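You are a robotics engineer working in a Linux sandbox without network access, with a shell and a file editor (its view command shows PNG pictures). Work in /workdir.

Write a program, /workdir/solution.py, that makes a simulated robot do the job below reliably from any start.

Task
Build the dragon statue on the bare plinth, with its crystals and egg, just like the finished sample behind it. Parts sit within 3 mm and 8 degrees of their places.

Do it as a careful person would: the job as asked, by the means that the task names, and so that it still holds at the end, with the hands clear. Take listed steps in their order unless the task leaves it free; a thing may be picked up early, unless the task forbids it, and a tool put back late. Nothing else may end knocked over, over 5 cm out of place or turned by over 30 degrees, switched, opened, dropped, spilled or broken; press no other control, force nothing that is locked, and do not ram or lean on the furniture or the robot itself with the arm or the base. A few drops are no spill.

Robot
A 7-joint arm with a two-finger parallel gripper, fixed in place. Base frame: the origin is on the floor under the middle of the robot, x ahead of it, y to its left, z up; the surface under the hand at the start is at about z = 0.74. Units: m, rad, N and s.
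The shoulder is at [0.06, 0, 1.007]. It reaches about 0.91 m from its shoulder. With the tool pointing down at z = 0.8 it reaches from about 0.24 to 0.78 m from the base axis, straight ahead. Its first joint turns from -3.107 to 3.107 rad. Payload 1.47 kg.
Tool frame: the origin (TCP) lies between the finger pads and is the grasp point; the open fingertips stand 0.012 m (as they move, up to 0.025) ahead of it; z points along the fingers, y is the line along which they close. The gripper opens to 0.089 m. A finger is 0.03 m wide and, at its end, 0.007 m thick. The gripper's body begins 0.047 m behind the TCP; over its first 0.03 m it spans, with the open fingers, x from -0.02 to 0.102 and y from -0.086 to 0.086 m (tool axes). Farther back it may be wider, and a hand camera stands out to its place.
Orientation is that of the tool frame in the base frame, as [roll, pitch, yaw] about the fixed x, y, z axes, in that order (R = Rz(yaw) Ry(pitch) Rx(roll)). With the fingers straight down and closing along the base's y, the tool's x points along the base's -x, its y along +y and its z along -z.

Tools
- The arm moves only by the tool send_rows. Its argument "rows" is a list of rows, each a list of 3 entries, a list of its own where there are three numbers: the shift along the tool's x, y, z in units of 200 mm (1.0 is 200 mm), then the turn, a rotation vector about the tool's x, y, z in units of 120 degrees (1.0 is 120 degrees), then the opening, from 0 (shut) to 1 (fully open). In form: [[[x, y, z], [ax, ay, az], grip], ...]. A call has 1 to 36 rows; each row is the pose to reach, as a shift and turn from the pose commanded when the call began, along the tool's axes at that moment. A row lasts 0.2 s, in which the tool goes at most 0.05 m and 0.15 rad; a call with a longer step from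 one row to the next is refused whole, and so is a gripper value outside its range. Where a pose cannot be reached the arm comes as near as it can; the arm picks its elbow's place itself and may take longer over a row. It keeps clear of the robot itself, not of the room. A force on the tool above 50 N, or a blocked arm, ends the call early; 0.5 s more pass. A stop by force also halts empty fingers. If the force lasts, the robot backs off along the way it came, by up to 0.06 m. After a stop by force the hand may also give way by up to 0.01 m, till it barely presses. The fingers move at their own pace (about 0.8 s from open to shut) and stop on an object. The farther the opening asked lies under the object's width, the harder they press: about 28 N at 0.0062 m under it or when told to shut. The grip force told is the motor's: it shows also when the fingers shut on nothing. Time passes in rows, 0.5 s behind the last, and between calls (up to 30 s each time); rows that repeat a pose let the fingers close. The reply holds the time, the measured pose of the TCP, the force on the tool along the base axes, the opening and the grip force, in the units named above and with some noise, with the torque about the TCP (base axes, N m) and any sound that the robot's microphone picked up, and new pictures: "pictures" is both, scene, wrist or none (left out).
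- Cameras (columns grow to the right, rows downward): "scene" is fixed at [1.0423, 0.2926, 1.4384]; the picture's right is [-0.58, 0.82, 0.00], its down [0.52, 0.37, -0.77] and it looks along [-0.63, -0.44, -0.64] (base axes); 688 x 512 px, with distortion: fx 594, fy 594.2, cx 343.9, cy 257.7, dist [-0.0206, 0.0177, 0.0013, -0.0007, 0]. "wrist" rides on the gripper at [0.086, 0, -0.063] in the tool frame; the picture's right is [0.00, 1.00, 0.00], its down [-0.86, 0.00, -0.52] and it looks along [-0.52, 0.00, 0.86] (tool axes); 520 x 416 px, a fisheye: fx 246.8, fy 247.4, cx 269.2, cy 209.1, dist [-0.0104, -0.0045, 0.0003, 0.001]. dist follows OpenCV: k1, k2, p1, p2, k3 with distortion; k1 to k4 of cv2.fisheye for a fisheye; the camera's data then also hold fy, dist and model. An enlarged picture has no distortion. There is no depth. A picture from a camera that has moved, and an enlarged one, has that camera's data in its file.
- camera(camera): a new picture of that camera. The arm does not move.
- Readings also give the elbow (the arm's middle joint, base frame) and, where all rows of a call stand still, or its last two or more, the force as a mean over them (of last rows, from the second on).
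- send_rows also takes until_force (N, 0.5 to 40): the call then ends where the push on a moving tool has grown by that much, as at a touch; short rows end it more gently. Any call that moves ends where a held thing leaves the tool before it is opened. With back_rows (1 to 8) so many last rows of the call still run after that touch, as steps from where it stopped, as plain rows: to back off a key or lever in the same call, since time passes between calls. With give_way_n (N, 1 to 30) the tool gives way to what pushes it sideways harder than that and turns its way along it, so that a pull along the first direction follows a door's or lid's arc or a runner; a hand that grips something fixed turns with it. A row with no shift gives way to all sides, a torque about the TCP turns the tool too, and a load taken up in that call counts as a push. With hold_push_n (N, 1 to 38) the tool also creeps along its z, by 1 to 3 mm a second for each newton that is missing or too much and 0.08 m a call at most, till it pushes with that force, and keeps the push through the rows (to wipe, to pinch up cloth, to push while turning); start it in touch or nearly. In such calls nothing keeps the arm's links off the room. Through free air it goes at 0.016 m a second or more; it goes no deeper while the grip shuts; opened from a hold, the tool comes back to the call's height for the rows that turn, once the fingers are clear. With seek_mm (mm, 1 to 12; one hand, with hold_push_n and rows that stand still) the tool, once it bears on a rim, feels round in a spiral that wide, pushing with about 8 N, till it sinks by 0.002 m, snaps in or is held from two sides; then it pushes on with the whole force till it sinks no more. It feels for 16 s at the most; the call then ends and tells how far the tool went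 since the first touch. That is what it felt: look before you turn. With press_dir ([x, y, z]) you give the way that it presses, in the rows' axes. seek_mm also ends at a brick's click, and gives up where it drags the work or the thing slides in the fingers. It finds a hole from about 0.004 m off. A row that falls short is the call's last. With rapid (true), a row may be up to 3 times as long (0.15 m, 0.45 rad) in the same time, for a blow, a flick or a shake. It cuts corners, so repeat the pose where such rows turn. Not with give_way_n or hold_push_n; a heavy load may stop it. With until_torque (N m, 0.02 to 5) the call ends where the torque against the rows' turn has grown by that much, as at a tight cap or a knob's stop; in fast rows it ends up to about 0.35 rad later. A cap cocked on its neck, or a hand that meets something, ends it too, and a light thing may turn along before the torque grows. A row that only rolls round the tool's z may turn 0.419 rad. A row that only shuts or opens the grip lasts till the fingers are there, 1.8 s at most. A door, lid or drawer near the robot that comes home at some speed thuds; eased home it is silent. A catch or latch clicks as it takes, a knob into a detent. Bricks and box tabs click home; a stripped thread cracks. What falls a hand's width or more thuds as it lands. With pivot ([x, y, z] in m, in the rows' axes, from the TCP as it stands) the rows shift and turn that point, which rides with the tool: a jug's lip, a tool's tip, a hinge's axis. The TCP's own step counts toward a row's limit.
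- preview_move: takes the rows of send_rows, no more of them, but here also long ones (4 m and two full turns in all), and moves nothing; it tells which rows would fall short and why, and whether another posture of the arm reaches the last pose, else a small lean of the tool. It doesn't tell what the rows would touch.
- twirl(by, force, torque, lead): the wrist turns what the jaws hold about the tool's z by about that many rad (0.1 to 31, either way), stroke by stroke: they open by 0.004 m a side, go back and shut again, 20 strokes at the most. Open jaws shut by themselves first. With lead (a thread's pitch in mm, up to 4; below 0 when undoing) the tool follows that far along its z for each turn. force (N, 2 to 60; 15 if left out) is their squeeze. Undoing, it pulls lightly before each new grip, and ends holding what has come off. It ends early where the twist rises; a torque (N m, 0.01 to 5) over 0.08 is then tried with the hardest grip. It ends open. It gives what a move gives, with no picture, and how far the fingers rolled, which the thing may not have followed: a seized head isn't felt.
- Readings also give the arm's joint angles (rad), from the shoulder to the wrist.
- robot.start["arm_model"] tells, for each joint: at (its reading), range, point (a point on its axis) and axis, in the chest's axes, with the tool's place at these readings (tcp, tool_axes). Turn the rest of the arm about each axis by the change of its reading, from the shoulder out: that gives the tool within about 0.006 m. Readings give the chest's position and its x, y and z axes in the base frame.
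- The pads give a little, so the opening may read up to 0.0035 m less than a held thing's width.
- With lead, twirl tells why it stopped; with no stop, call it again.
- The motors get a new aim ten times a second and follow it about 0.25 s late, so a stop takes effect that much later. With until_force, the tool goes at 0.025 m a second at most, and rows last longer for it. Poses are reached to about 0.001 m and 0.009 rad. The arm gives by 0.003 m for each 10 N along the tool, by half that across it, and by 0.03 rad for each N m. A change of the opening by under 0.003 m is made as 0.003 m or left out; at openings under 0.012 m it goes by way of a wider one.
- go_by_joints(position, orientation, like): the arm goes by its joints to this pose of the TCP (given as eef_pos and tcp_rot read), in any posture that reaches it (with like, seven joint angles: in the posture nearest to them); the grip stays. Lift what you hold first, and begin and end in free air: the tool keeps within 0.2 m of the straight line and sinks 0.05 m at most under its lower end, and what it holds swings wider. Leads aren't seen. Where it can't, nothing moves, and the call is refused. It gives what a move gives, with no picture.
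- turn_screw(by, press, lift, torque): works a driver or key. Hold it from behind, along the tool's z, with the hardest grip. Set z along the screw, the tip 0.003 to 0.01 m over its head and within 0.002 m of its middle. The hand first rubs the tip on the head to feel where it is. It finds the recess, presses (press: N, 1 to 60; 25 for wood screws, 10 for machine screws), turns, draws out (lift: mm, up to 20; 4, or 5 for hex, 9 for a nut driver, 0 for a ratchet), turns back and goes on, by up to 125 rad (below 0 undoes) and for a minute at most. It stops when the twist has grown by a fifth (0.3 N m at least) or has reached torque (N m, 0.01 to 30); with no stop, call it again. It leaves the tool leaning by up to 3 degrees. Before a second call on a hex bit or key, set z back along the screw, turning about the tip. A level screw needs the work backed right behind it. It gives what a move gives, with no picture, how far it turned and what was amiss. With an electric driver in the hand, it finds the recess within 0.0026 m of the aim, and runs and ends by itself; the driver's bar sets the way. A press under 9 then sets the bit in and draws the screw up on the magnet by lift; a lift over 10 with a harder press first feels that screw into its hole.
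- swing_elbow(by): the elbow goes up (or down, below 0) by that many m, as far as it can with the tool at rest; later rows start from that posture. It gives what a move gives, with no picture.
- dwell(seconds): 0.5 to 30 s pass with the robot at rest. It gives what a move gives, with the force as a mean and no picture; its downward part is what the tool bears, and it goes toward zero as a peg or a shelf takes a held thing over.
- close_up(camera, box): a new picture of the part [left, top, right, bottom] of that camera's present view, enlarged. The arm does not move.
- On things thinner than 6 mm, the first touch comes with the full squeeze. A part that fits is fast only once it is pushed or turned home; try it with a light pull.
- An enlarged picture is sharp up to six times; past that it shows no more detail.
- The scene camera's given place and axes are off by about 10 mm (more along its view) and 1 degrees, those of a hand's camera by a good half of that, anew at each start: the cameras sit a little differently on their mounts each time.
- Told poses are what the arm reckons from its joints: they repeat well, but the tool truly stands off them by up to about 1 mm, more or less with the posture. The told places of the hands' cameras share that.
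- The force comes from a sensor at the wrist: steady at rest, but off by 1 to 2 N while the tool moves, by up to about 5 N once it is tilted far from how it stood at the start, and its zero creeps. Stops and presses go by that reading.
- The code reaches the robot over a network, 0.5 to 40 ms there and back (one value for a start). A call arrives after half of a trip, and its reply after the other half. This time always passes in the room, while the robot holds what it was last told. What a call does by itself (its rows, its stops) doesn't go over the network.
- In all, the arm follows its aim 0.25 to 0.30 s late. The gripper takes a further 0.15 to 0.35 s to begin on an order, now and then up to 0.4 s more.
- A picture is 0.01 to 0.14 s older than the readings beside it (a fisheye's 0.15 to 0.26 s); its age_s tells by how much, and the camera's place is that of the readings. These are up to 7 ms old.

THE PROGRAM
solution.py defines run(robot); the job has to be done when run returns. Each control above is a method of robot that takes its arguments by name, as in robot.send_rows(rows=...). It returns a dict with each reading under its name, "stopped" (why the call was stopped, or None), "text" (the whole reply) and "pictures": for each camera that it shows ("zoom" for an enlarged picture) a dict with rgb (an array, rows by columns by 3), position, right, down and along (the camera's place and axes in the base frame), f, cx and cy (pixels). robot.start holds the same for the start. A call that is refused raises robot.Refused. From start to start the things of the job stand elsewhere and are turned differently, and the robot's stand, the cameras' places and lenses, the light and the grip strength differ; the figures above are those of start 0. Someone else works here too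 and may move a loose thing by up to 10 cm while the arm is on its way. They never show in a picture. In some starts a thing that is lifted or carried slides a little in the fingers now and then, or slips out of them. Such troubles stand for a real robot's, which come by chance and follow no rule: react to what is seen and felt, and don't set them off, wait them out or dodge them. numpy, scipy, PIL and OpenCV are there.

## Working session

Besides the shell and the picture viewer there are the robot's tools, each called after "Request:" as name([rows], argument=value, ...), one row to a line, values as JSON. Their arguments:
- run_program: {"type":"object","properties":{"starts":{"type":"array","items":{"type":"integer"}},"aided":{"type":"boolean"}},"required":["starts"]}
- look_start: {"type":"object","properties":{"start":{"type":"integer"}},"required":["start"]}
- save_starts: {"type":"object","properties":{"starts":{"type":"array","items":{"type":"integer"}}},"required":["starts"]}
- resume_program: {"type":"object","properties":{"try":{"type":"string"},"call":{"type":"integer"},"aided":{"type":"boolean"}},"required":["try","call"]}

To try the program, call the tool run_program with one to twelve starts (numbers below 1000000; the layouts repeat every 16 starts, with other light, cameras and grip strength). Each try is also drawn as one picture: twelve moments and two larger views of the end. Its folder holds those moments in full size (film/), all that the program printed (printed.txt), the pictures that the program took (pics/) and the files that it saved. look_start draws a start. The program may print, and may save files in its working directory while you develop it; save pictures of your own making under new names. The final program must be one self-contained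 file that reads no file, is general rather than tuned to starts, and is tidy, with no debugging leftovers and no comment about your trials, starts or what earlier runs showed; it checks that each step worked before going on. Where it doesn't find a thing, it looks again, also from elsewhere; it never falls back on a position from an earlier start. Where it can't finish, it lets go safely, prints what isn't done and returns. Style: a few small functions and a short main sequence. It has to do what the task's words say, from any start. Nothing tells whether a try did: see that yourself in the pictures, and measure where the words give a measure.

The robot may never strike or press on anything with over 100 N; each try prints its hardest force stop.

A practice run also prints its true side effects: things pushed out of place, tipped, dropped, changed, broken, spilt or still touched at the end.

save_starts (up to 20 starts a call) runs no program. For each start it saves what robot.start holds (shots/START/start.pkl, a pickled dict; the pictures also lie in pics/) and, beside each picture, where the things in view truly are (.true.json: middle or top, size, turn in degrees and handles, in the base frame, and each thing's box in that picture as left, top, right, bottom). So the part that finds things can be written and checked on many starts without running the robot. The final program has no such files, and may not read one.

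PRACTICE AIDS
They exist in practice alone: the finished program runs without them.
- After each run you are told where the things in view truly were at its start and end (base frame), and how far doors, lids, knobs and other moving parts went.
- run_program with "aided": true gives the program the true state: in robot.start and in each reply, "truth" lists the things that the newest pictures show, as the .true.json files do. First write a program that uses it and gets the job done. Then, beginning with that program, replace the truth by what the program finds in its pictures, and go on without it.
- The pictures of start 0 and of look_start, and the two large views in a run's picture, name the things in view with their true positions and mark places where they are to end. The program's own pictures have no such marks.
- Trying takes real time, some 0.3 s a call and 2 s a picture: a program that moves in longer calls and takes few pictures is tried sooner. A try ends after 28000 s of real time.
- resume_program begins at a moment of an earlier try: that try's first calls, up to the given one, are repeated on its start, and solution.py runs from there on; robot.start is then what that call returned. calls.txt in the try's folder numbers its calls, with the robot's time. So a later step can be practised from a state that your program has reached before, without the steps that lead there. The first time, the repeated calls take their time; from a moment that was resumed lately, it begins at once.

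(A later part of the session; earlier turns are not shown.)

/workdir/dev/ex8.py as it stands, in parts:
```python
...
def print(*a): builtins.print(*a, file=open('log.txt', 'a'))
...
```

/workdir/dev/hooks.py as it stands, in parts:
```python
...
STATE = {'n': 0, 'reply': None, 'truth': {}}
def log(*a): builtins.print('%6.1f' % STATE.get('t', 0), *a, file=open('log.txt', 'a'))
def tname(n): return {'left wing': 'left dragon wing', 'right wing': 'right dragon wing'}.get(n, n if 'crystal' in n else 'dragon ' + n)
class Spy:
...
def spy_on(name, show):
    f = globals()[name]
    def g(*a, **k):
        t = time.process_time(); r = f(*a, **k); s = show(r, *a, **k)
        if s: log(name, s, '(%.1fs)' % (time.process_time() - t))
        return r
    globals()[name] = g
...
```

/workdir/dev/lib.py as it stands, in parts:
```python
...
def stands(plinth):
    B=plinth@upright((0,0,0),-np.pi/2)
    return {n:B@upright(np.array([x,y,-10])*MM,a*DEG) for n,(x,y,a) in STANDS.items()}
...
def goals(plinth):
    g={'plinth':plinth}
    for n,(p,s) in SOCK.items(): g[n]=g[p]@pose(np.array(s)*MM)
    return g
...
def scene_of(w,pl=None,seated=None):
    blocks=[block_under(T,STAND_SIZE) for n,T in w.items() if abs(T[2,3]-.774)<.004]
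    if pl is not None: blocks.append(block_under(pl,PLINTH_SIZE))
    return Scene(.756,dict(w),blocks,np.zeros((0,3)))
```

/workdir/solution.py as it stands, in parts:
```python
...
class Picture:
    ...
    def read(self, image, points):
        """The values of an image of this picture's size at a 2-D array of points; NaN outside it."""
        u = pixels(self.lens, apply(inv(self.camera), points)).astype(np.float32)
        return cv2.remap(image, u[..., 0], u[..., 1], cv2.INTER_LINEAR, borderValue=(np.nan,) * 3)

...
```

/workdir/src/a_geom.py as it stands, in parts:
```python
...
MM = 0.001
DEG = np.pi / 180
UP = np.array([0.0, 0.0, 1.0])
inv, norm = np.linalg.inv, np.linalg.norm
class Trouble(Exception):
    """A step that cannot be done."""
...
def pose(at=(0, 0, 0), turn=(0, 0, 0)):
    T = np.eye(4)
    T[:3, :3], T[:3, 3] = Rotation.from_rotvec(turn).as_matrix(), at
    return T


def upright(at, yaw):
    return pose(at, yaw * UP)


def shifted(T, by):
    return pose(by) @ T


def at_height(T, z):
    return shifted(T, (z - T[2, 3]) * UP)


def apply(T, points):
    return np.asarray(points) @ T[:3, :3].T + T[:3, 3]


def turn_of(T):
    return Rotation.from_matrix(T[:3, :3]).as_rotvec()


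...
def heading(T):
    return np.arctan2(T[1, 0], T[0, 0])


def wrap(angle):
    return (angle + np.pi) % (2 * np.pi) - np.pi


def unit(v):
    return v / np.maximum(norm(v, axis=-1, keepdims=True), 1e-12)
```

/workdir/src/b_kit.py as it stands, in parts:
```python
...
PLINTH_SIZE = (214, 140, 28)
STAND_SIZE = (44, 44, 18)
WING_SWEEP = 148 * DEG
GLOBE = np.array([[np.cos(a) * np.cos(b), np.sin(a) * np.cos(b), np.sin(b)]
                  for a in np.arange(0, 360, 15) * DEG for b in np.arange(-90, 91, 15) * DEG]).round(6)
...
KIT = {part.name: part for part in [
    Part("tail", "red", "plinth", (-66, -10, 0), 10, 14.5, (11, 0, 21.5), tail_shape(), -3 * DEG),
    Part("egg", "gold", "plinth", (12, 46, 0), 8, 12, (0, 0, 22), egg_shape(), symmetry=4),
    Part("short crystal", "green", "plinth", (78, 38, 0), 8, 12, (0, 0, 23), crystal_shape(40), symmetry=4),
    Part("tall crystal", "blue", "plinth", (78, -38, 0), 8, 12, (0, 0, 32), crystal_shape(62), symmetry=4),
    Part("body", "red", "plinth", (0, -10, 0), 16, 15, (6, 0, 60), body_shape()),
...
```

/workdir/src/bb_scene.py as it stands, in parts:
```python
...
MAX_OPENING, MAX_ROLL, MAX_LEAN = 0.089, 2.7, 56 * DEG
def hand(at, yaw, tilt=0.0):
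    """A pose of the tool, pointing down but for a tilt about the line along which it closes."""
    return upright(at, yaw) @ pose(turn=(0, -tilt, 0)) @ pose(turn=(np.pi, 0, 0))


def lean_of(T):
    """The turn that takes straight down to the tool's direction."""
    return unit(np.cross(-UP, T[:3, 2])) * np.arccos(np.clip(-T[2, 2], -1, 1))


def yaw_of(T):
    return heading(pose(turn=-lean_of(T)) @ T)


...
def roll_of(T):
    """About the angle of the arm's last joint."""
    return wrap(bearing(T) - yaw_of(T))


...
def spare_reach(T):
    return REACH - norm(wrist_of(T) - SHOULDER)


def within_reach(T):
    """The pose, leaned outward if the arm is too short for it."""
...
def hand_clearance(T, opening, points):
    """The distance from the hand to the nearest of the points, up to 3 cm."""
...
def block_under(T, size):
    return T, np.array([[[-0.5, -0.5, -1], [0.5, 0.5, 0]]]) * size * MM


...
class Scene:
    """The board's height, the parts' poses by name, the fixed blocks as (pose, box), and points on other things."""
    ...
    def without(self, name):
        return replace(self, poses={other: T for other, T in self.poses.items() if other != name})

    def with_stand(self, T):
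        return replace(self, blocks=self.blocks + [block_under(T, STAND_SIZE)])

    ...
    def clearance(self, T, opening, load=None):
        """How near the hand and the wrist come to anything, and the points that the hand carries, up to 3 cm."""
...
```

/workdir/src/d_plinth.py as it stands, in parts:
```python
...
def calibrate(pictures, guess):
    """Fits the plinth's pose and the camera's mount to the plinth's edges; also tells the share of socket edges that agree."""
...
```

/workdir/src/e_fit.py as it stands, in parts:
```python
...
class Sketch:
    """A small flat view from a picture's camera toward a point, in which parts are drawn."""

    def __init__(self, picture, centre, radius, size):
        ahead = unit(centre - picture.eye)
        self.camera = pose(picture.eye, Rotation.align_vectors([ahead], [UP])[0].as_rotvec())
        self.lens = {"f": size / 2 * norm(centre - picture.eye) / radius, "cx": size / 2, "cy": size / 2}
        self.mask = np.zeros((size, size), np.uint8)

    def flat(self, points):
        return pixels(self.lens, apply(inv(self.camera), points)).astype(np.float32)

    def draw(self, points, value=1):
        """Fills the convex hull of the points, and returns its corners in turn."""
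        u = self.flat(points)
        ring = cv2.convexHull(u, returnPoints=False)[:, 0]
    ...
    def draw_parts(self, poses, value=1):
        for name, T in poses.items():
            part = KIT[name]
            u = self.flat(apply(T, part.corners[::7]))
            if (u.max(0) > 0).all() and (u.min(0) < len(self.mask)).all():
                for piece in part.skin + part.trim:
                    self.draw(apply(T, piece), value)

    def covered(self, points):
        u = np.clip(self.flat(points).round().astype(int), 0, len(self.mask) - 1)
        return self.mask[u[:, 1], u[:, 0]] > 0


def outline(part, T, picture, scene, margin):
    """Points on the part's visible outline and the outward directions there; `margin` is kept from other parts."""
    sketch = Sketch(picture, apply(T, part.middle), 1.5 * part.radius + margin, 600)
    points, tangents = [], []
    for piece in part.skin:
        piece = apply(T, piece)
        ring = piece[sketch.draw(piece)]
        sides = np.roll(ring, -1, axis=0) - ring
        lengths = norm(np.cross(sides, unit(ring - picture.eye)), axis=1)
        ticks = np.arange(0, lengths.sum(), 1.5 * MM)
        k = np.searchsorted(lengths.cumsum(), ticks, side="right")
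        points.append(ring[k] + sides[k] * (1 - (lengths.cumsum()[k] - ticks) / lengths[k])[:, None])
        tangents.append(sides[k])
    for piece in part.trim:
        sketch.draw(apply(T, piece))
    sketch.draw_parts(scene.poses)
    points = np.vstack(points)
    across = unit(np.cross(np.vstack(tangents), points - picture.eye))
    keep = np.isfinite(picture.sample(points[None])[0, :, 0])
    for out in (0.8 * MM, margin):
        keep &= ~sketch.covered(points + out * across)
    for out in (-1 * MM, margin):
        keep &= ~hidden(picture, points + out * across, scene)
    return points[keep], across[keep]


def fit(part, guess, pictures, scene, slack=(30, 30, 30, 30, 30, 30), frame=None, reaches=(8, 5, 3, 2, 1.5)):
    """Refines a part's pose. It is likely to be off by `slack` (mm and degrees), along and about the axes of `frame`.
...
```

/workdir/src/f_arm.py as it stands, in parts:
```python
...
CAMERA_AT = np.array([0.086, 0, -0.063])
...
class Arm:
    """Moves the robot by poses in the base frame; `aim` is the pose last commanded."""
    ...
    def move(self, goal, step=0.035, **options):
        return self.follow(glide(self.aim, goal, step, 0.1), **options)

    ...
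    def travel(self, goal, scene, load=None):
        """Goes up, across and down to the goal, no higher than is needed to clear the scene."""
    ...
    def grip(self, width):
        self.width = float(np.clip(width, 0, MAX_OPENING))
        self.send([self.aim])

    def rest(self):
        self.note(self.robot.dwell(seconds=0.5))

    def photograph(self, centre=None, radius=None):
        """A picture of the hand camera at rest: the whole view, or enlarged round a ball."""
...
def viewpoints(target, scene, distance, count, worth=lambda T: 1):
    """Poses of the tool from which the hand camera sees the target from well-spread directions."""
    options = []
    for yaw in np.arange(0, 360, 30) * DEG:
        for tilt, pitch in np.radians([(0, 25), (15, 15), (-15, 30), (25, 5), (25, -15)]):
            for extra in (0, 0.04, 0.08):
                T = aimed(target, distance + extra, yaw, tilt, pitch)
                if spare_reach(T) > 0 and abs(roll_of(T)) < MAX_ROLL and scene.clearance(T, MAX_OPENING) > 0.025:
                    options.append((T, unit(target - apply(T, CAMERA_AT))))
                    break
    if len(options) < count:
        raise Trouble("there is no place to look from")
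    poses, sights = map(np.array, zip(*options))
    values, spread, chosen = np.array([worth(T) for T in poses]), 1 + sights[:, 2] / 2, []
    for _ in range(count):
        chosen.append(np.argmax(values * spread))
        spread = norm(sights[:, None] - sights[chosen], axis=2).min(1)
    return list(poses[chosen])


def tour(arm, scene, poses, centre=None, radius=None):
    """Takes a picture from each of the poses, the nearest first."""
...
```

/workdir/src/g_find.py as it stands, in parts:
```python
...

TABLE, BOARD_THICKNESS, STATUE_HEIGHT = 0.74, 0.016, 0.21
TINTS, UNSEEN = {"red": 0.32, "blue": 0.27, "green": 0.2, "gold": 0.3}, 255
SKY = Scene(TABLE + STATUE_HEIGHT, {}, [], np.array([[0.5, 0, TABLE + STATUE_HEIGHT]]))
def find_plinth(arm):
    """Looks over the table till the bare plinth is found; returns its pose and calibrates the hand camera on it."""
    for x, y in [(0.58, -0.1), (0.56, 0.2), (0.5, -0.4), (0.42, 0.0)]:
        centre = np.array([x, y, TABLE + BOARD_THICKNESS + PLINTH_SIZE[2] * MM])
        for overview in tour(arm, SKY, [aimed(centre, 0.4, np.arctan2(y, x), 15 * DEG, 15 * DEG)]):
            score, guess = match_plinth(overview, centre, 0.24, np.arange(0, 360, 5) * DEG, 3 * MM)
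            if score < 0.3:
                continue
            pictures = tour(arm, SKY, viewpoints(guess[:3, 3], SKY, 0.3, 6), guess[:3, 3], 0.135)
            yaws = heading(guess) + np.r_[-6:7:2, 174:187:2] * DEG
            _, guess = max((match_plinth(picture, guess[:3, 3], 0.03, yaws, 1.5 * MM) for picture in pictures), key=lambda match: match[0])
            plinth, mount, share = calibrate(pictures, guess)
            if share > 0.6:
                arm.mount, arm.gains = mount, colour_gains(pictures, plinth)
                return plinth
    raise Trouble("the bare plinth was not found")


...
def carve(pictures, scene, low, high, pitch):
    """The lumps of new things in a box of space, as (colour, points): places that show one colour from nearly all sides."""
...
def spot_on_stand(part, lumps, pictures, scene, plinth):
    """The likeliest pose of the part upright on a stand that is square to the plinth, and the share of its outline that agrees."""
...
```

```bash
cd /workdir && cat dev/mot.py dev/ex7.py dev/model.py dev/mont.py; ls runs
```

```text
import pickle
from dataclasses import dataclass

import cv2
import numpy as np
from scipy.spatial.transform import Rotation

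MM = 0.001
UP = np.array([0.0, 0.0, 1.0])
SHOULDER = np.array([0.06, 0.0, 1.007])
MAX_OPENING = 0.089


def pose(at=(0, 0, 0), turn=(0, 0, 0)):
    T = np.eye(4)
    T[:3, :3], T[:3, 3] = Rotation.from_rotvec(turn).as_matrix(), at
    return T

def upright(at, yaw): return pose(at, yaw * UP)
def shifted(T, by): return pose(by) @ T
def apply(T, P): return np.asarray(P) @ T[:3, :3].T + T[:3, 3]
def heading(T): return np.arctan2(T[1, 0], T[0, 0])
def wrap(a): return (a + np.pi) % (2 * np.pi) - np.pi
def rotvec(T): return Rotation.from_matrix(T[:3, :3]).as_rotvec()
inv = np.linalg.inv

def hand(at, yaw, tilt=0.0):
    return upright(at, yaw) @ pose(turn=(0, -tilt, 0)) @ pose(turn=(np.pi, 0, 0))

def bearing(T):
    return np.arctan2(T[1, 3], T[0, 3] - SHOULDER[0])

def spare_reach(T):
    wrist = T[:3, 3] - 0.247 * T[:3, 2] - SHOULDER
    along = wrist @ T[:3, 2]
    return 0.637 - np.hypot(np.linalg.norm(wrist - along * T[:3, 2]) - 0.076, along)

def within_reach(T):
    T, az = T.copy(), bearing(T)
    lean = pose(turn=(0.005 * np.sin(az), -0.005 * np.cos(az), 0))[:3, :3]
    for _ in range(200):
        if spare_reach(T) >= 0:
            break
        T[:3, :3] = lean @ T[:3, :3]
    return T


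class Arm:
    def __init__(self, robot):
        self.robot, self.width = robot, MAX_OPENING
        self.note(robot.start)
        self.aim = self.tcp

    def note(self, reply):
        self.reply = reply
        self.tcp = pose(reply["eef_pos"], Rotation.from_euler("xyz", reply["tcp_rot"]).as_rotvec())
        self.force = np.array(reply["ft_force"])
        return reply.get("stopped")

    def row(self, T):
        step = inv(self.aim) @ T
        return [list(step[:3, 3] / 0.2), list(rotvec(step) / np.radians(120)), self.width / MAX_OPENING]

    def move(self, goal, step=0.035, **options):
        start = self.aim
        shift, turn = goal[:3, 3] - start[:3, 3], rotvec(inv(start) @ goal)
        count = int(max(1, np.ceil(np.linalg.norm(shift) / step), np.ceil(np.linalg.norm(turn) / 0.07)))
        path = [within_reach(shifted(start @ pose(turn=turn * k / count), shift * k / count)) for k in range(1, count + 1)]
        for k in range(0, count, 36):
            stop = self.note(self.robot.send_rows(rows=[self.row(T) for T in path[k:k + 36]], **options))
            self.aim = path[k:k + 36][-1]
            if stop:
                way = shift / max(np.linalg.norm(shift), 1e-9)
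                self.aim = shifted(self.aim, way * ((self.tcp - self.aim)[:3, 3] @ way))
            if np.linalg.norm((self.tcp - self.aim)[:3, 3]) > 0.004 or np.linalg.norm(rotvec(inv(self.tcp) @ self.aim)) > 0.05:
                print('   resync', (self.tcp - self.aim)[:3, 3] * 1000, self.reply['text'][:300])
                self.aim = self.tcp
            if stop:
                return stop
        return None

    def jump(self, goal):
        goal = within_reach(goal)
        az = bearing(goal)
        like = [az, 0.2, 0, 1.7, 0, 1.24, np.clip(wrap(az - heading(goal)), -3, 3)]
        stop = self.note(self.robot.go_by_joints(position=goal[:3, 3].tolist(), like=[float(q) for q in like],
                                                 orientation=Rotation.from_matrix(goal[:3, :3]).as_euler("xyz").tolist()))
        self.aim = self.tcp if stop else goal
        return stop

    def grip(self, width):
        self.width = float(np.clip(width, 0, MAX_OPENING))
        self.note(self.robot.send_rows(rows=[self.row(self.aim)]))
        return self.reply["opening"]

    def rest(self, seconds=0.5):
        self.note(self.robot.dwell(seconds=seconds))


def chain(*balls):
    b = np.array(balls, float); out = [b[0]]
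    for p, q in zip(b, b[1:]):
        n = int(np.ceil(np.linalg.norm((q - p)[:3]) / 4))
        out += [p + (q - p) * k / n for k in range(1, n + 1)]
    return np.array(out)

def both(b): return np.vstack([b, b * [1, -1, 1, 1]])
def wing(side):
    e = (12, 0, 72)
    b = np.vstack([chain((0, 0, 3, 7), (2, 0, 35, 6.5), (*e, 6), (10, 0, 82, 2)), chain((*e, 4), (88, 0, 100, 2.5))]
                  + [chain((*e, 3), (s, 0, z, 2.5)) for s, z in ((94, 60), (70, 26), (35, 11), (85, 80), (75, 45), (50, 22))])
    b[:, :3] = apply(upright((0, 0, 0), side * np.radians(148)), b[:, :3])
    return b

@dataclass
class Kind:
    parent: str
    socket: tuple
    peg: float
    grip: tuple
    width: float
    yaws: tuple
    balls: np.ndarray

W = lambda s: (13 * np.cos(np.radians(148)), s * 13 * np.sin(np.radians(148)), 54)
KIT = {
    "tail": Kind("plinth", (-66, -10, 0), 14.5, (13, 0, 21.5), 20, (0, 180), chain((9, 0, 10, 10), (-8, 2, 11, 9.5), (-22, 14, 20, 7), (-28, 32, 36, 4), (-26, 46, 52, 3))),
    "egg": Kind("plinth", (12, 46, 0), 12, (0, 0, 22), 26, (0, 90, 180, 270), chain((0, 0, 13, 13), (0, 0, 24, 10))),
    "short crystal": Kind("plinth", (78, 38, 0), 12, (0, 0, 23), 19, (0, 90, 180, 270), chain((0, 0, 10, 12), (0, 0, 29, 12))),
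    "tall crystal": Kind("plinth", (78, -38, 0), 12, (0, 0, 32), 19, (0, 90, 180, 270), chain((0, 0, 10, 12), (0, 0, 50, 12))),
    "body": Kind("plinth", (0, -10, 0), 15, (6, 0, 60), 48.5, (0, 180), np.vstack([chain((-18, 0, 24, 26), (8, 0, 50, 25)), both(chain((0, 8, 62, 14), (20, 6, 62, 14))), both(chain((22, 18, 55, 8), (34, 18, 6, 6), (45, 18, 3, 3))), both(chain((-22, 26, 28, 11), (-4, 31, 16, 8), (-16, 31, 5, 5), (12, 31, 3, 4)))])),
    "neck": Kind("body", (21, 0, 74), 13, (4, 0, 32), 21, (0, 180), chain((0, 0, 10, 14), (6, 0, 40, 12))),
    "right wing": Kind("body", (-5, -12, 74), 13, W(-1), 12, (-148, 32), wing(-1)),
    "left wing": Kind("body", (-5, 12, 74), 13, W(1), 12, (148, -32), wing(1)),
    "head": Kind("neck", (8, 0, 50), 12, (9, 0, 22.5), 25, (0, 180), np.vstack([chain((-3, 0, 12, 9), (3, 0, 13, 12.5), (28, 0, 10, 5)), both(chain((-2, 7, 21, 3), (-14, 14, 30, 2.5), (-24, 16, 45, 1)))])),
}

def balls_at(name, T):
    b = KIT[name].balls * MM
    return np.c_[apply(T, b[:, :3]), b[:, 3]]

def clearance(T, width, balls):
    w = width / 2 / MM
    boxes = np.array([[-15, 15, w, w + 9, 15, 25], [-15, 15, w, w + 16, -15, 15], [-16, 16, w, w + 20, -22, -15],
                      [-18, 18, w, w + 28, -32, -22], [-19, 19, 12, min(w + 54, 88), -62, -32], [-20, 20, 0, 54, -75, -47],
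                      [-40, 40, 0, 54, -200, -65], [66, 104, 0, 24, -100, -47], [20, 70, 0, 24, -120, -65], [-80, 0, 0, 40, -200, -100]]) * MM
    p = apply(inv(T), balls[:, :3])
    p[:, 1] = abs(p[:, 1])
    gap = np.maximum(boxes[:, None, ::2] - p, p - boxes[:, None, 1::2])
    return (np.linalg.norm(np.maximum(gap, 0), axis=2) - balls[:, 3]).min()

def plan_grasp(name, start, goal, others, quiet=False):
    kind, best = KIT[name], (-np.inf, None)
    own = balls_at(name, np.eye(4))
    for yaw in np.radians(kind.yaws):
        for tilt in np.radians(np.arange(-35, 36, 2.5)):
            grasp = hand(np.array(kind.grip) * MM, yaw, tilt) @ pose((0, 0, -6 * MM))
            grasp[2, 3] = max(grasp[2, 3], (25 * np.cos(tilt) + 15 * abs(np.sin(tilt)) + 2.5) * MM)
            ends = [start @ grasp, goal @ grasp]
            reach = min(spare_reach(shifted(T, 0.04 * UP)) for T in ends)
            if reach < 0: continue
            roll = max(abs(wrap(bearing(T) - heading(T))) for T in ends)
            room = min(clearance(within_reach(shifted(T, h * UP)), (kind.width + 8) * MM, others) for T in ends for h in (0, 0.02, 0.04, 0.07, 0.1))
            mine = clearance(grasp, (kind.width + 40) * MM, own)
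            score = min(room, mine + 0.004, 0.010) / MM - 8 * abs(tilt) - 0.3 * roll - 20 * max(0, roll - 2.7)
            if score > best[0]:
                best = (score, grasp, np.degrees([yaw, tilt, roll]), np.array([reach, room, mine]) / MM)
    if not quiet: print(name, 'plan', best[0].round(1), best[2].round(), best[3].round(1))
    return best[1]

import builtins
def print(*a): builtins.print(*a, file=open('log.txt', 'a'))
np.set_printoptions(precision=1, suppress=True, linewidth=170)
STANDS = {"head": (-20, 180, 90), "tail": (-90, -170, 90), "left wing": (95, 260, 90), "right wing": (50, -170, 90), "egg": (-110, 295, 90),
          "short crystal": (-10, 290, 90), "tall crystal": (-110, -290, 90), "neck": (-10, -270, 180), "body": (-105, 200, 90)}
def tname(n): return {'left wing': 'left dragon wing', 'right wing': 'right dragon wing'}.get(n, n if 'crystal' in n else 'dragon ' + n)
def layout(P):
    where = {n: upright(P + np.array([x, y, -10]) * MM, np.radians(a)) for n, (x, y, a) in STANDS.items()}
    goal = {'plinth': upright(P, np.pi / 2)}
    for n, k in KIT.items(): goal[n] = goal[k.parent] @ pose(np.array(k.socket) * MM)
    return where, goal

def log(arm, tag, ref=None):
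    r = arm.reply
    print('  %-8s t=%.1f' % (tag, r['t']), 'd', (arm.tcp - ref)[:3, 3] * 1000 if ref is not None else '', 'F', arm.force, 'T', np.array(r['ft_torque']) * 100, 'open %.1f gf %.0f' % (r['opening'] * 1000, r['gripper_force']), r.get('stopped') or '', r.get('sound') or '')

def peek(arm, name, tag):
    rep = arm.robot.camera(camera='wrist')
    p = dict(rep['pictures']['wrist']); p['tcp'] = arm.tcp; p['truth'] = rep['truth']
    pickle.dump(p, open('%s_%s.pkl' % (name.replace(' ', ''), tag), 'wb'))
    for t in rep['truth']:
        if t['name'] == tname(name): print('    truth', tag, 'in tool', apply(inv(arm.tcp), t['centre']) * 1000, t['centre'], 'yaw', t['yaw'], 'tilt', t['tilt'])

def at_height(T, z): return shifted(T, (z - T[2, 3]) * UP)

def run(robot):
    arm = Arm(robot)
    T = {t['name']: t for t in robot.start['truth']}
    P = np.array(T['dragon tail']['centre']) + [.107, .179, -.009] + [-0.0008, -0.0003, -0.0008]
    print(P * 1000)
    where, goal = layout(P)
    for name, kind in KIT.items():
        others = np.vstack([balls_at(n, T) for n, T in where.items() if n != name])
        top = (others[:, 2] + others[:, 3]).max()
        grasp = plan_grasp(name, where[name], goal[name], others)
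        pick, place = where[name] @ grasp, goal[name] @ grasp
        arm.jump(at_height(pick, top + 0.07))
        arm.width = (kind.width + 14) * MM
        arm.move(shifted(pick, 0.05 * UP))
        arm.move(pick, until_force=6); log(arm, 'down', pick)
        arm.grip(0); arm.rest(); log(arm, 'shut', pick)
        peek(arm, name, 'shut')
        held = inv(where[name]) @ arm.tcp
        arm.move(shifted(pick, 0.02 * UP), step=0.007); log(arm, 'out', pick)
        high = top + 0.03 + grasp[2, 3] + kind.peg * MM
        stop = arm.move(at_height(pick, high)); log(arm, 'lift', pick); peek(arm, name, 'lift')
        if not stop: stop = arm.jump(at_height(place, high)); log(arm, 'over', place)
        if not stop: stop = arm.move(shifted(place, 0.04 * UP)); log(arm, 'hover', place)
        peek(arm, name, 'hover')
        if stop or arm.reply['opening'] < (kind.width - 6) * MM:
            print('LOST', name, arm.reply['text']); arm.rest(1.0); peek(arm, name, 'lost'); robot.camera(camera='scene')
            arm.move(at_height(arm.aim, high)); del where[name]
            if name in ('body', 'neck'): return
            continue
        ex = place[:3, 0] * [1, 1, 0]; ex /= np.linalg.norm(ex); ey = np.cross(UP, ex)
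        ok = False
        for k, (dx, dy) in enumerate([(0, 0), (2.5, 0), (-2.5, 0), (5, 0), (-5, 0), (0, 2.5), (0, -2.5), (7.5, 0), (-7.5, 0)]):
            home = shifted(place, (dx * ex + dy * ey) * MM)
            arm.move(shifted(home, (kind.peg + 6) * MM * UP), step=0.01)
            arm.move(shifted(home, -2 * MM * UP), step=0.001, until_force=3); log(arm, 'probe%d' % k, place)
            if (arm.tcp - place)[2, 3] > 1.5 * MM:
                arm.move(shifted(home, -3 * MM * UP), step=0.001, until_force=7); log(arm, ' firm', place)
            if (arm.tcp - place)[2, 3] > (kind.peg - 4) * MM and k == 0:
                base = shifted(arm.aim, -1.5 * MM * UP)
                arm.move(base); arm.rest(); log(arm, ' static', place)
                for d in ((1, 0), (0, 1), (-1, 0), (0, -1)):
                    arm.move(shifted(base, (d[0] * ex + d[1] * ey) * MM)); log(arm, ' wig', place)
                arm.move(shifted(home, -3 * MM * UP), step=0.001, until_force=4); log(arm, ' again', place)
            if (arm.tcp - place)[2, 3] < (kind.peg - 4) * MM: ok = True; break
            arm.move(shifted(home, (kind.peg + 6) * MM * UP), step=0.01)
        if not ok:
            print('FAILED', name); arm.move(at_height(place, high)); arm.move(at_height(hand((0.42, -0.2, 0), heading(place)), high)); arm.grip(0.08); del where[name]
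            if name in ('body', 'neck'): return
            continue
        home = shifted(arm.aim, 0 * UP)
        arm.move(shifted(home, -2 * MM * UP), step=0.001); log(arm, 'push', place)
        arm.grip((kind.width + 7) * MM); log(arm, 'open', place)
        where[name] = goal[name]
        top = max(top, (balls_at(name, goal[name]) @ [0, 0, 1, 1]).max())
        arm.move(shifted(place, 0.04 * UP), step=0.015)
        arm.move(at_height(place, top + 0.07)); log(arm, 'away', place)
"""draw / refine the kit's shapes:  model.py draw NAME [tags] | fit NAME"""
from lib import *
import re
def shape_source(fn):
    s=open('/workdir/src/b_kit.py').read(); m=re.search(r'def %s\(.*?\n\n\n'%fn,s,re.S); return s,m
FN={'tail':'tail_shape()','egg':'egg_shape()','short crystal':'crystal_shape(40)','tall crystal':'crystal_shape(62)','body':'body_shape()','neck':'neck_shape()','right wing':'wing_shape(-1)','left wing':'wing_shape(1)','head':'head_shape()'}
def view_of(p,c,rad,N=500):
    eye=p.camera[:3,3]; z=unit(c-eye); x=unit(np.cross(z,UP+[.01,0,0])); V=np.eye(4); V[:3]=np.c_[x,np.cross(z,x),z,eye]
    f=N/2*norm(c-eye)/rad; return V,dict(f=f,cx=N/2,cy=N/2)
def vimage(p,V,lens,N=500):
    u=(np.stack(np.meshgrid(np.arange(N),np.arange(N)),-1)-N/2)/lens['f']
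    im=np.nan_to_num(p.sample(apply(V,np.dstack([u,np.ones((N,N))]))))
    return (255*(im/255)**.7).astype(np.uint8)[...,::-1].copy()
def draw(name,p,T,N=500,k=1.05):
    part=KIT[name]; V,lens=view_of(p,apply(T,part.middle),part.radius*k,N); im=vimage(p,V,lens,N)
    for grp,col in((part.skin,(0,255,0)),(part.trim,(255,255,0))):
        m=np.zeros((N,N),np.uint8)
        for q in grp: cv2.fillConvexPoly(m,cv2.convexHull((pixels(lens,apply(inv(V)@T,q))*16).astype(np.int32)),1,shift=4)
        im[(m-cv2.erode(m,np.array([[0,1,0],[1,1,1],[0,1,0]],np.uint8)))>0]=col
    cv2.putText(im,'/'.join(p.name.split('/')[-2:])[:-4],(3,12),0,.4,(255,255,255),1)
    return im
if __name__=='__main__' and sys.argv[1]=='draw':
    ims=[]
    for a in sys.argv[2:]:
        name,tags=a.split(':')
        for t in tags.split(','): ims.append(draw(name,*pickview(name,t),N=400))
    tile(ims,4,'v/a.png')
import cv2,numpy as np,pickle,glob,sys
out=sys.argv[1]; cols=int(sys.argv[2]); W=int(sys.argv[3])
ims=[]
for f in sys.argv[4:]:
    im=pickle.load(open(f,'rb'))['rgb'] if f.endswith('.pkl') else cv2.imread(f)[:,:,::-1]
    im=(cv2.imdecode(im,1) if im.ndim<3 else im)[:,:,::-1]
    if not ims: H=int(round(W*im.shape[0]/im.shape[1]))
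    s=min(W/im.shape[1],H/im.shape[0]); im=cv2.resize(im,None,fx=s,fy=s,interpolation=cv2.INTER_AREA if s<1 else cv2.INTER_CUBIC)[:H,:W]
    c=np.zeros((H,W,3),np.uint8); c[:im.shape[0],:im.shape[1]]=im
    cv2.putText(c,'/'.join(f.split('/')[-3:]).replace('runs/','').replace('/pics','').rsplit('.',1)[0][-40:],(3,13),0,0.45,(0,255,255),1)
    ims.append(c)
while len(ims)%cols: ims.append(ims[0]*0)
cv2.imwrite(out,np.vstack([np.hstack(ims[r:r+cols]) for r in range(0,len(ims),cols)]))
002_start1
003_start1
004_start1
004_start4
004_start9
005_start4
006_start4
007_start4
008_start0
008_start12
008_start15
008_start2
008_start5
008_start9
009_start0
009_start9
010_start1
010_start10
010_start11
010_start2
010_start3
010_start4
010_start5
010_start6
010_start7
010_start8
011_start12
011_start13
011_start14
011_start15
011_start16
011_start17
011_start18
011_start19
011_start20
011_start21
011_start22
011_start23
012_start12
012_start14
013_start32
014_start32
014_start33
014_start34
014_start35
014_start36
014_start37
014_start38
014_start39
```

View /workdir/start0/pics/000_scene.png

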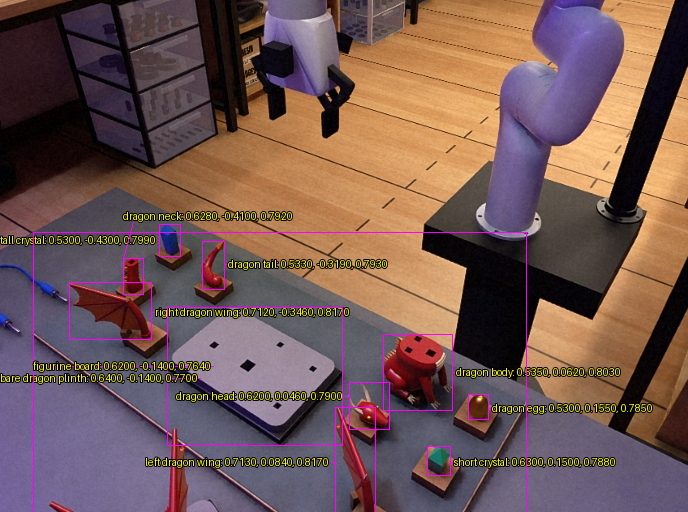

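```bash
cd /workdir && python3 - <<'EOF'
import re
def sub(f,a,b,n=1):
    s=open(f).read(); assert s.count(a)>=1,(f,a); open(f,'w').write(s.replace(a,b) if n==0 else s.replace(a,b,n))
sub('src/e_fit.py','''    """A small flat view from a picture's camera toward a point, in which parts are drawn."""

    def __init__(self, picture, centre, radius, size):
        ahead = unit(centre - picture.eye)
        self.camera = pose(picture.eye, Rotation.align_vectors([ahead], [UP])[0].as_rotvec())
        self.lens = {"f": size / 2 * norm(centre - picture.eye) / radius, "cx": size / 2, "cy": size / 2}
''','''    """A small flat view from an eye toward a point, in which parts are drawn."""

    def __init__(self, eye, centre, radius, size):
        self.camera = pose(eye, Rotation.align_vectors([unit(centre - eye)], [UP])[0].as_rotvec())
        self.lens = {"f": size / 2 * norm(centre - eye) / radius, "cx": size / 2, "cy": size / 2}
''')
sub('src/e_fit.py','Sketch(picture, apply','Sketch(picture.eye, apply')
sub('src/f_arm.py','[(0, 25), (15, 15), (-15, 30), (25, 5), (25, -15)]','[(0, 25), (15, 15), (-12, 33), (-25, 33), (28, 10)]')
sub('src/bb_scene.py','''    def with_stand(self, T):''','''    def with_part(self, name, T):
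        return replace(self, poses={**self.poses, name: T})

    def with_stand(self, T):''')
EOF
cat >> src/g_find.py <<'EOF'
def survey(arm, plinth):
    """Looks over the board: returns the scene with the parts found on their stands. What stands off the board is clutter."""
    scene = Scene(plinth[2, 3] - PLINTH_SIZE[2] * MM, {}, [block_under(plinth, PLINTH_SIZE)], np.zeros((0, 3)))
    pictures = []
    for x, y, count in [(-0.22, 0.02, 5), (0.22, 0.02, 5), (0.12, -0.22, 2)]:
        pictures += tour(arm, SKY, viewpoints(apply(plinth, [x, y, 0]), SKY, 0.3, count))
    box = apply(plinth, [[-0.38, -0.38, -0.024], [0.38, 0.2, 0.18]])
    lumps = carve(pictures, scene, box.min(0), box.max(0), 4 * MM)
    near = [(colour, lump) for colour, lump in lumps if on_board(lump.mean(0), plinth)]
    scene.clutter = np.vstack([scene.clutter, *(lump[::3] for _, lump in lumps if not on_board(lump.mean(0), plinth))])
    for part in KIT.values():
        T, _ = spot_on_stand(part, near, pictures, scene, plinth)
        if T is None:
            raise Trouble(f"the {part.name} was not found")
        scene = scene.with_part(part.name, T).with_stand(T)
    return scene


def on_board(point, plinth):
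    return (abs(apply(inv(plinth), point)[:2] / MM - BOARD_MIDDLE) < np.array(BOARD_SIZE[:2]) / 2).all()


def measure_plinth(arm, scene, plinth):
    """Measures the plinth and calibrates the hand camera once more, from near by."""
    pictures = tour(arm, scene, viewpoints(plinth[:3, 3], scene, 0.19, 8), plinth[:3, 3], 0.125)
    better, mount, share = calibrate(pictures, plinth)
    if share > 0.6:
        plinth, arm.mount = better, mount
    return plinth


def in_view(part, T, eye, others):
    """The share of the part that shows against none of the others."""
    sketch = Sketch(eye, apply(T, part.middle), part.radius, 60)
    sketch.draw_parts(others.poses)
    return 1 - sketch.covered(apply(T, part.surface[::5])).mean()


def look_at(arm, scene, part, count=3):
    """Close pictures of the place where the part is thought to be."""
    T, others = scene.poses[part.name], scene.without(part.name)
    centre = apply(T, part.middle)
    poses = viewpoints(centre, scene, 0.15 + part.radius, count, lambda tool: 0.1 + in_view(part, T, apply(tool, CAMERA_AT), others))
    return tour(arm, scene, poses, centre, part.radius + 0.012)


def locate(arm, scene, part):
    """Measures the part's pose, trying each way that its peg can sit; also tells the share of its outline that agrees."""
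    pictures, others = look_at(arm, scene, part), scene.without(part.name)
    ways = [scene.poses[part.name] @ upright((0, 0, 0), k * 90 * DEG) for k in range(4 // part.symmetry)]
    return max((fit(part, T, pictures, others, slack=(20, 20, 20, 15, 15, 5)) for T in ways), key=lambda result: result[1])


def squared(T, plinth):
    """The pose set upright and square to the plinth."""
    return upright(T[:3, 3], heading(plinth) + np.round(wrap(heading(T) - heading(plinth)) / (90 * DEG)) * 90 * DEG)


EOF
python3 - <<'EOF'
def sub(f,a,b):
    s=open(f).read(); assert s.count(a)==1,(f,a); open(f,'w').write(s.replace(a,b))
sub('/workdir/src/g_find.py','TABLE, BOARD_THICKNESS, STATUE_HEIGHT = 0.74, 0.016, 0.21','TABLE, STATUE_HEIGHT = 0.74, 0.21')
sub('/workdir/src/g_find.py','TABLE + BOARD_THICKNESS + PLINTH_SIZE[2] * MM','TABLE + (BOARD_SIZE[2] + PLINTH_SIZE[2]) * MM')
sub('/workdir/src/b_kit.py','STAND_SIZE = (44, 44, 18)\n','STAND_SIZE = (44, 44, 18)\nBOARD_SIZE, BOARD_MIDDLE = (680, 320, 16), (0, 20)\n')
EOF
tail -c 300 src/f_arm.py | cat -A | tail -4; grep -n "^def spot_on_stand" -A14 src/g_find.py | tail -6
cat > src/h_hand.py <<'EOF'
# ---------------------------------------------------------------- choosing a grasp

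PAD_AHEAD = 6 * MM


@dataclass
class Grasp:
    """The tool's pose in the part's frame, the part's width between the pads, and how unsure the hold is."""
    tool: np.ndarray
    width: float
    risk: float = 0


def under_pads(part, tool):
    local = apply(inv(tool), part.surface)
    return local[(abs(local[:, 0]) < 15 * MM) & (abs(local[:, 2] - PAD_AHEAD) < 18 * MM)]


def proper_grasps(part):
    """Grasps from above at the part's grip, with the fingertips clear of what it stands on."""
    grasps = []
    for yaw in part.grip_yaw + np.arange(0, 360, 90 if part.symmetry == 4 else 180) * DEG:
        for tilt in np.arange(-35, 36, 2.5) * DEG:
            tool = hand(np.array(part.grip) * MM, yaw, tilt) @ pose((0, 0, -PAD_AHEAD))
            tool = at_height(tool, max(tool[2, 3], (25 * np.cos(tilt) + 15 * abs(np.sin(tilt)) + 2.5) * MM))
            grasps.append(Grasp(tool, 2 * abs(under_pads(part, tool)[:, 1]).max()))
    return grasps


def strain(T):
    """How awkward a pose of the tool is for the arm; infinite where it can't be had."""
    lean, roll = norm(lean_of(T)), abs(roll_of(T))
    if lean > MAX_LEAN or roll > MAX_ROLL + 0.2 or spare_reach(shifted(T, 0.04 * UP)) < 0:
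        return np.inf
    return 4 * lean + 0.15 * roll + 10 * max(roll - MAX_ROLL, 0)


def crowding(part, T, grasp, others):
    """How tight it is for the hand on its way down to the part at T; infinite where it would touch something."""
    way = [within_reach(shifted(T @ grasp.tool, rise * UP)) for rise in (0, 0.02, 0.04, 0.07, 0.1)]
    opening, own = grasp.width + 8 * MM, apply(T, part.surface)
    if min(others.clearance(tool, opening) for tool in way[:2]) < 1 * MM:
        return np.inf
    gap = min(min(hand_clearance(tool, opening, others.things), hand_clearance(tool, MAX_OPENING, own) + 4 * MM) for tool in way)
    return np.inf if gap < 1 * MM else max(10 - gap / MM, 0)


def plan(part, start, targets, grasps, others):
    """The best grasp and target for moving the part; targets are pairs of a pose and its cost."""
    options = [(strain(start @ grasp.tool) + strain(target @ grasp.tool) + grasp.risk + cost, grasp, target)
               for grasp in grasps if strain(start @ grasp.tool) < np.inf for target, cost in targets]
    best = (np.inf, None, None)
    for cost, grasp, target in sorted(options, key=lambda option: option[0])[:400]:
        if cost < best[0]:
            cost += max(crowding(part, T, grasp, others) for T in (start, target))
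            best = min(best, (cost, grasp, target), key=lambda option: option[0])
    return best[1:]


# ---------------------------------------------------------------- picking and plugging in

GIVE = np.array([0.15, 0.15, 0.25]) * MM
PROBES = [(0, 0), (2.5, 0), (-2.5, 0), (0, 2.5), (0, -2.5), (5, 0), (-5, 0), (2.5, 2.5), (-2.5, -2.5), (2.5, -2.5), (-2.5, 2.5)]


def relieve(arm, free):
    """Gives way to the force that has come on top of `free`."""
    arm.rest()
    arm.move(shifted(arm.aim, (arm.force - free) * GIVE))


def holding(arm):
    return arm.width == 0 and arm.opening > 3 * MM


def pick(arm, scene, part, grasp):
    """Takes the part and lifts it clear; tells whether it is in the fingers."""
    tool = scene.poses[part.name] @ grasp.tool
    arm.width = min(grasp.width + 14 * MM, MAX_OPENING)
    if arm.travel(shifted(tool, 0.05 * UP), scene) or arm.move(tool, until_force=6):
        return False
    arm.rest()
    free = arm.force
    arm.grip(0)
    relieve(arm, free)
    if abs(arm.opening - grasp.width) > 8 * MM:
        return False
    return not arm.move(shifted(arm.aim, 0.025 * UP), step=7 * MM) and holding(arm)


def see_in_hand(arm, others, part, held):
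    """Measures how the part sits in the hand, given its expected pose in the tool's frame."""
    picture = arm.photograph(apply(arm.tcp @ held, part.middle), part.radius + 0.01)
    pads = upright(apply(arm.tcp, PAD_AHEAD * UP), yaw_of(arm.tcp))
    T, share = fit(part, arm.tcp @ held, [picture], others, slack=(2, 2, 15, 3, 15, 6), frame=pads)
    return inv(arm.tcp) @ T, share


def sink(arm, seat, free):
    """Lowers the peg, giving way to side forces, till it goes no deeper; returns how far it stays above its seat."""
    for _ in range(8):
        before = arm.tcp[2, 3]
        arm.move(at_height(arm.aim, seat[2, 3] - 6 * MM), step=1 * MM, until_force=4)
        relieve(arm, free)
        if before - arm.tcp[2, 3] < 0.3 * MM or not holding(arm):
            break
    return arm.tcp[2, 3] - seat[2, 3]


def plug_in(arm, part, target, held):
    """Feels the peg into the socket at the target and presses it home; tells whether it went in."""
    seat, length = target @ inv(held), part.peg_length * MM
    level = upright((0, 0, 0), yaw_of(seat))
    for x, y in PROBES:
        arm.move(shifted(seat, apply(level, [x * MM, y * MM, length + 5 * MM])), step=0.01)
        arm.rest()
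        free = arm.force
        left = sink(arm, seat, free)
        for twist in (3, -6) if 3 * MM < left < length - 1.5 * MM else ():
            axis = pose(apply(arm.aim, held[:3, 3]))
            arm.move(axis @ upright((0, 0, 0), twist * DEG) @ inv(axis) @ arm.aim)
            if (left := sink(arm, seat, free)) < 3 * MM:
                break
        if not holding(arm):
            return False
        if left < 3 * MM:
            arm.move(shifted(arm.aim, -0.012 * UP), step=1 * MM, until_force=PRESS)
            relieve(arm, free)
            return True
        arm.move(at_height(arm.aim, seat[2, 3] + length + 5 * MM), step=5 * MM)
    return False


def release(arm):
    arm.grip(arm.opening + 8 * MM)
    arm.move(shifted(arm.aim, 0.05 * UP), step=0.015)


EOF
cat > dev/ex10.py <<'EOF'
PRESS = 25
def tr(name):
    t = STATE['truth'].get(tname(name))
    return t and (np.array(t['centre']) / MM, t['yaw'], t['tilt'], 'age %.0f' % (STATE['t'] - t['t']))
def show(T): return f'{T[:3,3]/MM} yaw {heading(T)/DEG:.1f} tip {T[:2,2]/DEG}'
_relieve = relieve
def relieve(arm, free):
    arm.rest(); f = arm.force - free; r = STATE['reply']
    log('      relieve F', f, 'Tq', np.array(r['ft_torque']) * 100, 'tcp-ref', (arm.tcp - STATE['ref'])[:3, 3] / MM, 'aim-tcp', (arm.aim - arm.tcp)[:3, 3] / MM, 'open %.1f' % (arm.opening / MM))
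    arm.move(shifted(arm.aim, f * GIVE))
spy_on('sink', lambda r, *a: '%.1f' % (r / MM))
def run(robot):
    arm = Arm(Spy(robot))
    try:
        plinth = find_plinth(arm)
        scene = survey(arm, plinth)
        plinth = measure_plinth(arm, scene, plinth)
        pickle.dump((plinth, arm.mount), open('cal.pkl', 'wb'))
        for part in KIT.values():
            log('====', part.name, 'picture', STATE['n'] + 1)
            T, share = locate(arm, scene, part)
            log('  on stand', show(T), '%.2f' % share, tr(part.name))
            T = squared(T, plinth); scene = scene.with_part(part.name, T); others = scene.without(part.name)
            goal = {**scene.poses, 'plinth': plinth}[part.parent] @ pose(np.array(part.socket) * MM)
            t = time.process_time()
            grasp, target = plan(part, T, [(goal, 0)], proper_grasps(part), others)
            log('  plan yaw %.0f lean %.0f width %.1f' % (yaw_of(T @ grasp.tool) / DEG, norm(lean_of(T @ grasp.tool)) / DEG, grasp.width / MM), '%.1fs' % (time.process_time() - t))
            STATE['ref'] = T @ grasp.tool
            if not pick(arm, scene, part, grasp): log('NOT PICKED'); return
            held = inv(grasp.tool)
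            arm.travel(shifted(target @ grasp.tool, (part.peg_length + 15) * MM * UP), others, apply(held, part.surface[::7]))
            if not holding(arm):
                log('LOST'); arm.move(shifted(arm.aim, .1 * UP)); return
            seen, share = see_in_hand(arm, others, part, held)
            d = inv(held) @ seen
            log('  in hand', d[:3, 3] / MM, turn_of(d) / DEG, '%.2f' % share, 'open %.1f' % (arm.opening / MM), 'est mid', apply(arm.tcp @ seen, part.middle) / MM, tr(part.name))
            STATE['ref'] = target @ inv(seen)
            if not plug_in(arm, part, target, seen): log('NOT IN'); return
            felt = arm.tcp @ seen
            release(arm)
            scene = scene.with_part(part.name, target)
            T, share = locate(arm, scene, part)
            d = inv(target) @ T
            log('  placed', d[:3, 3] / MM, turn_of(d) / DEG, '%.2f' % share, 'felt', (inv(target) @ felt)[:3, 3] / MM, tr(part.name))
    except Exception:
        log(traceback.format_exc())
    arm.move(at_height(arm.aim, 1.08))
EOF
python3 dev/build.py dev/hooks.py dev/ex10.py
```

```text
            pictures.append(arm.photograph(centre, radius))$
    return pictures$
$
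$
76-
77-
78-def survey(arm, plinth):
79-    """Looks over the board: returns the scene with the parts found on their stands. What stands off the board is clutter."""
80-    scene = Scene(plinth[2, 3] - PLINTH_SIZE[2] * MM, {}, [block_under(plinth, PLINTH_SIZE)], np.zeros((0, 3)))
81-    pictures = []
1045 lines
```

```bash
cd /workdir && cat > dev/t21.py <<'EOF'
from lib import *
for P in [(.69,-.19,.784),(.54,-.09,.784)]:
    pl=upright(P,np.pi/2); w=stands(pl); sc=scene_of(w,pl); g=goals(pl)
    for n,part in KIT.items():
        t=time.time(); o=sc.without(n); gr,tg=plan(part,w[n],[(g[n],0)],proper_grasps(part),o); t1=time.time()-t
        T=w[n]@gr.tool; s='%-14s yaw %4.0f lean %3.0f w %.1f crowd %.1f %.1f  %.1fs'%(n,yaw_of(T)/DEG,norm(lean_of(T))/DEG,gr.width/MM,crowding(part,w[n],gr,o),crowding(part,g[n],gr,o),t1)
        for T in (w[n],g[n]):
            sc=sc.with_part(n,T); t=time.time(); c=apply(T,part.middle)
            vs=viewpoints(c,sc,.15+part.radius,3,lambda tool:.1+in_view(part,T,apply(tool,CAMERA_AT),o))
            s+=' |'+' '.join('(%.0f %.0f %.0f %.1f)'%(np.arctan2(*(e:=apply(v,CAMERA_AT)-c)[1::-1])/DEG,np.arccos(unit(e)[2])/DEG,norm(e)/MM,in_view(part,T,e+c,o)) for v in vs)+' %.1fs'%(time.time()-t)
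        print(s)
EOF
python3 dev/t21.py
```

```text
tail           yaw  -93 lean   5 w 20.0 crowd 1.3 1.3  0.5s |(-150 58 197 1.0) (60 58 197 1.0) (-60 25 197 1.0) 0.1s |(-150 58 197 1.0) (60 45 197 1.0) (-60 25 197 1.0) 0.1s
egg            yaw   90 lean   0 w 24.6 crowd 0.0 0.0  0.2s |(30 58 173 1.0) (-120 45 253 1.0) (120 58 173 0.9) 0.2s |(-120 58 253 1.0) (60 58 173 1.0) (-30 25 173 1.0) 0.1s
short crystal  yaw   -0 lean   0 w 19.2 crowd 0.0 0.0  0.1s |(90 58 176 1.0) (-120 58 256 1.0) (-30 45 176 1.0) 0.3s |(120 58 216 1.0) (-90 58 216 1.0) (0 45 176 1.0) 0.2s
tall crystal   yaw   -0 lean   2 w 19.1 crowd 0.0 0.0  0.1s |(-150 58 187 1.0) (60 58 187 1.0) (-90 0 187 1.0) 0.1s |(120 58 267 1.0) (-90 45 187 1.0) (30 25 187 1.0) 0.1s
body           yaw  -90 lean   0 w 49.1 crowd 0.0 0.0  0.1s |(-120 58 209 1.0) (60 58 209 1.0) (-30 58 209 1.0) 0.1s |(-150 58 209 1.0) (30 25 209 1.0) (120 58 209 0.9) 0.1s
neck           yaw   -0 lean  20 w 21.6 crowd 0.0 0.5  0.1s |(180 58 186 1.0) (90 58 266 1.0) (0 0 186 1.0) 0.1s |(-150 58 186 0.7) (90 58 186 0.5) (-60 25 186 0.3) 0.1s
right wing     yaw  -58 lean  23 w 11.0 crowd 0.0 0.0  0.0s |(120 58 224 1.0) (90 0 224 1.0) (180 58 224 1.0) 0.0s |(-150 58 224 0.9) (90 58 224 0.9) (150 18 224 0.8) 0.1s
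left wing      yaw   58 lean   8 w 11.2 crowd 0.0 7.7  0.5s |(120 58 224 1.0) (-120 58 264 1.0) (11 0 224 1.0) 0.1s |(120 58 224 0.9) (90 0 224 0.5) (180 45 304 0.5) 0.1s
head           yaw  -90 lean   0 w 26.7 crowd 0.0 1.6  1.0s |(-150 58 191 1.0) (30 45 191 1.0) (120 58 191 1.0) 0.2s |(-150 58 191 0.8) (120 58 191 0.6) (180 18 191 0.5) 0.1s
tail           yaw  -93 lean   5 w 20.0 crowd 1.3 1.3  0.5s |(-150 58 197 1.0) (30 58 197 1.0) (-60 58 197 1.0) 0.1s |(30 58 197 1.0) (-150 58 197 1.0) (120 58 197 1.0) 0.1s
egg            yaw   90 lean   0 w 24.6 crowd 0.0 0.0  0.1s |(30 58 173 1.0) (180 58 213 1.0) (-60 45 253 1.0) 0.3s |(30 58 173 1.0) (-150 58 213 1.0) (-60 58 173 1.0) 0.1s
short crystal  yaw   -0 lean   0 w 19.2 crowd 0.0 0.0  0.1s |(60 58 176 1.0) (-120 58 256 1.0) (150 58 176 1.0) 0.2s |(-30 58 176 1.0) (150 58 176 1.0) (60 58 216 1.0) 0.2s
tall crystal   yaw   -0 lean   0 w 19.1 crowd 0.0 0.0  0.1s |(0 58 187 1.0) (-150 58 187 1.0) (90 58 187 1.0) 0.1s |(120 58 267 1.0) (-90 58 187 1.0) (30 45 187 1.0) 0.1s
body           yaw   90 lean   0 w 49.1 crowd 0.0 0.0  0.1s |(-120 58 209 1.0) (60 58 209 1.0) (-30 58 209 1.0) 0.1s |(150 58 289 1.0) (0 58 209 0.9) (-120 45 209 0.9) 0.1s
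neck           yaw  180 lean   0 w 21.6 crowd 0.0 0.0  0.1s |(-150 58 186 1.0) (60 58 266 1.0) (-60 45 186 1.0) 0.1s |(-150 58 186 0.7) (0 58 186 0.7) (120 58 186 0.5) 0.2s
right wing     yaw  -58 lean   2 w 11.5 crowd 0.0 0.0  0.1s |(90 58 224 1.0) (-120 58 224 1.0) (0 25 224 1.0) 0.1s |(-150 58 224 0.9) (60 58 224 0.8) (120 58 224 0.9) 0.2s
left wing      yaw   58 lean   2 w 11.2 crowd 0.0 7.4  1.0s |(120 58 224 1.0) (-60 58 224 1.0) (30 45 224 0.9) 0.1s |(120 58 224 0.9) (-30 45 224 0.9) (60 58 224 0.9) 0.2s
head           yaw   90 lean   0 w 26.7 crowd 0.0 1.6  0.5s |(-30 58 271 1.0) (150 58 191 1.0) (60 58 191 1.0) 0.2s |(-150 58 191 0.8) (30 58 191 0.7) (-60 58 191 0.8) 0.2s
```

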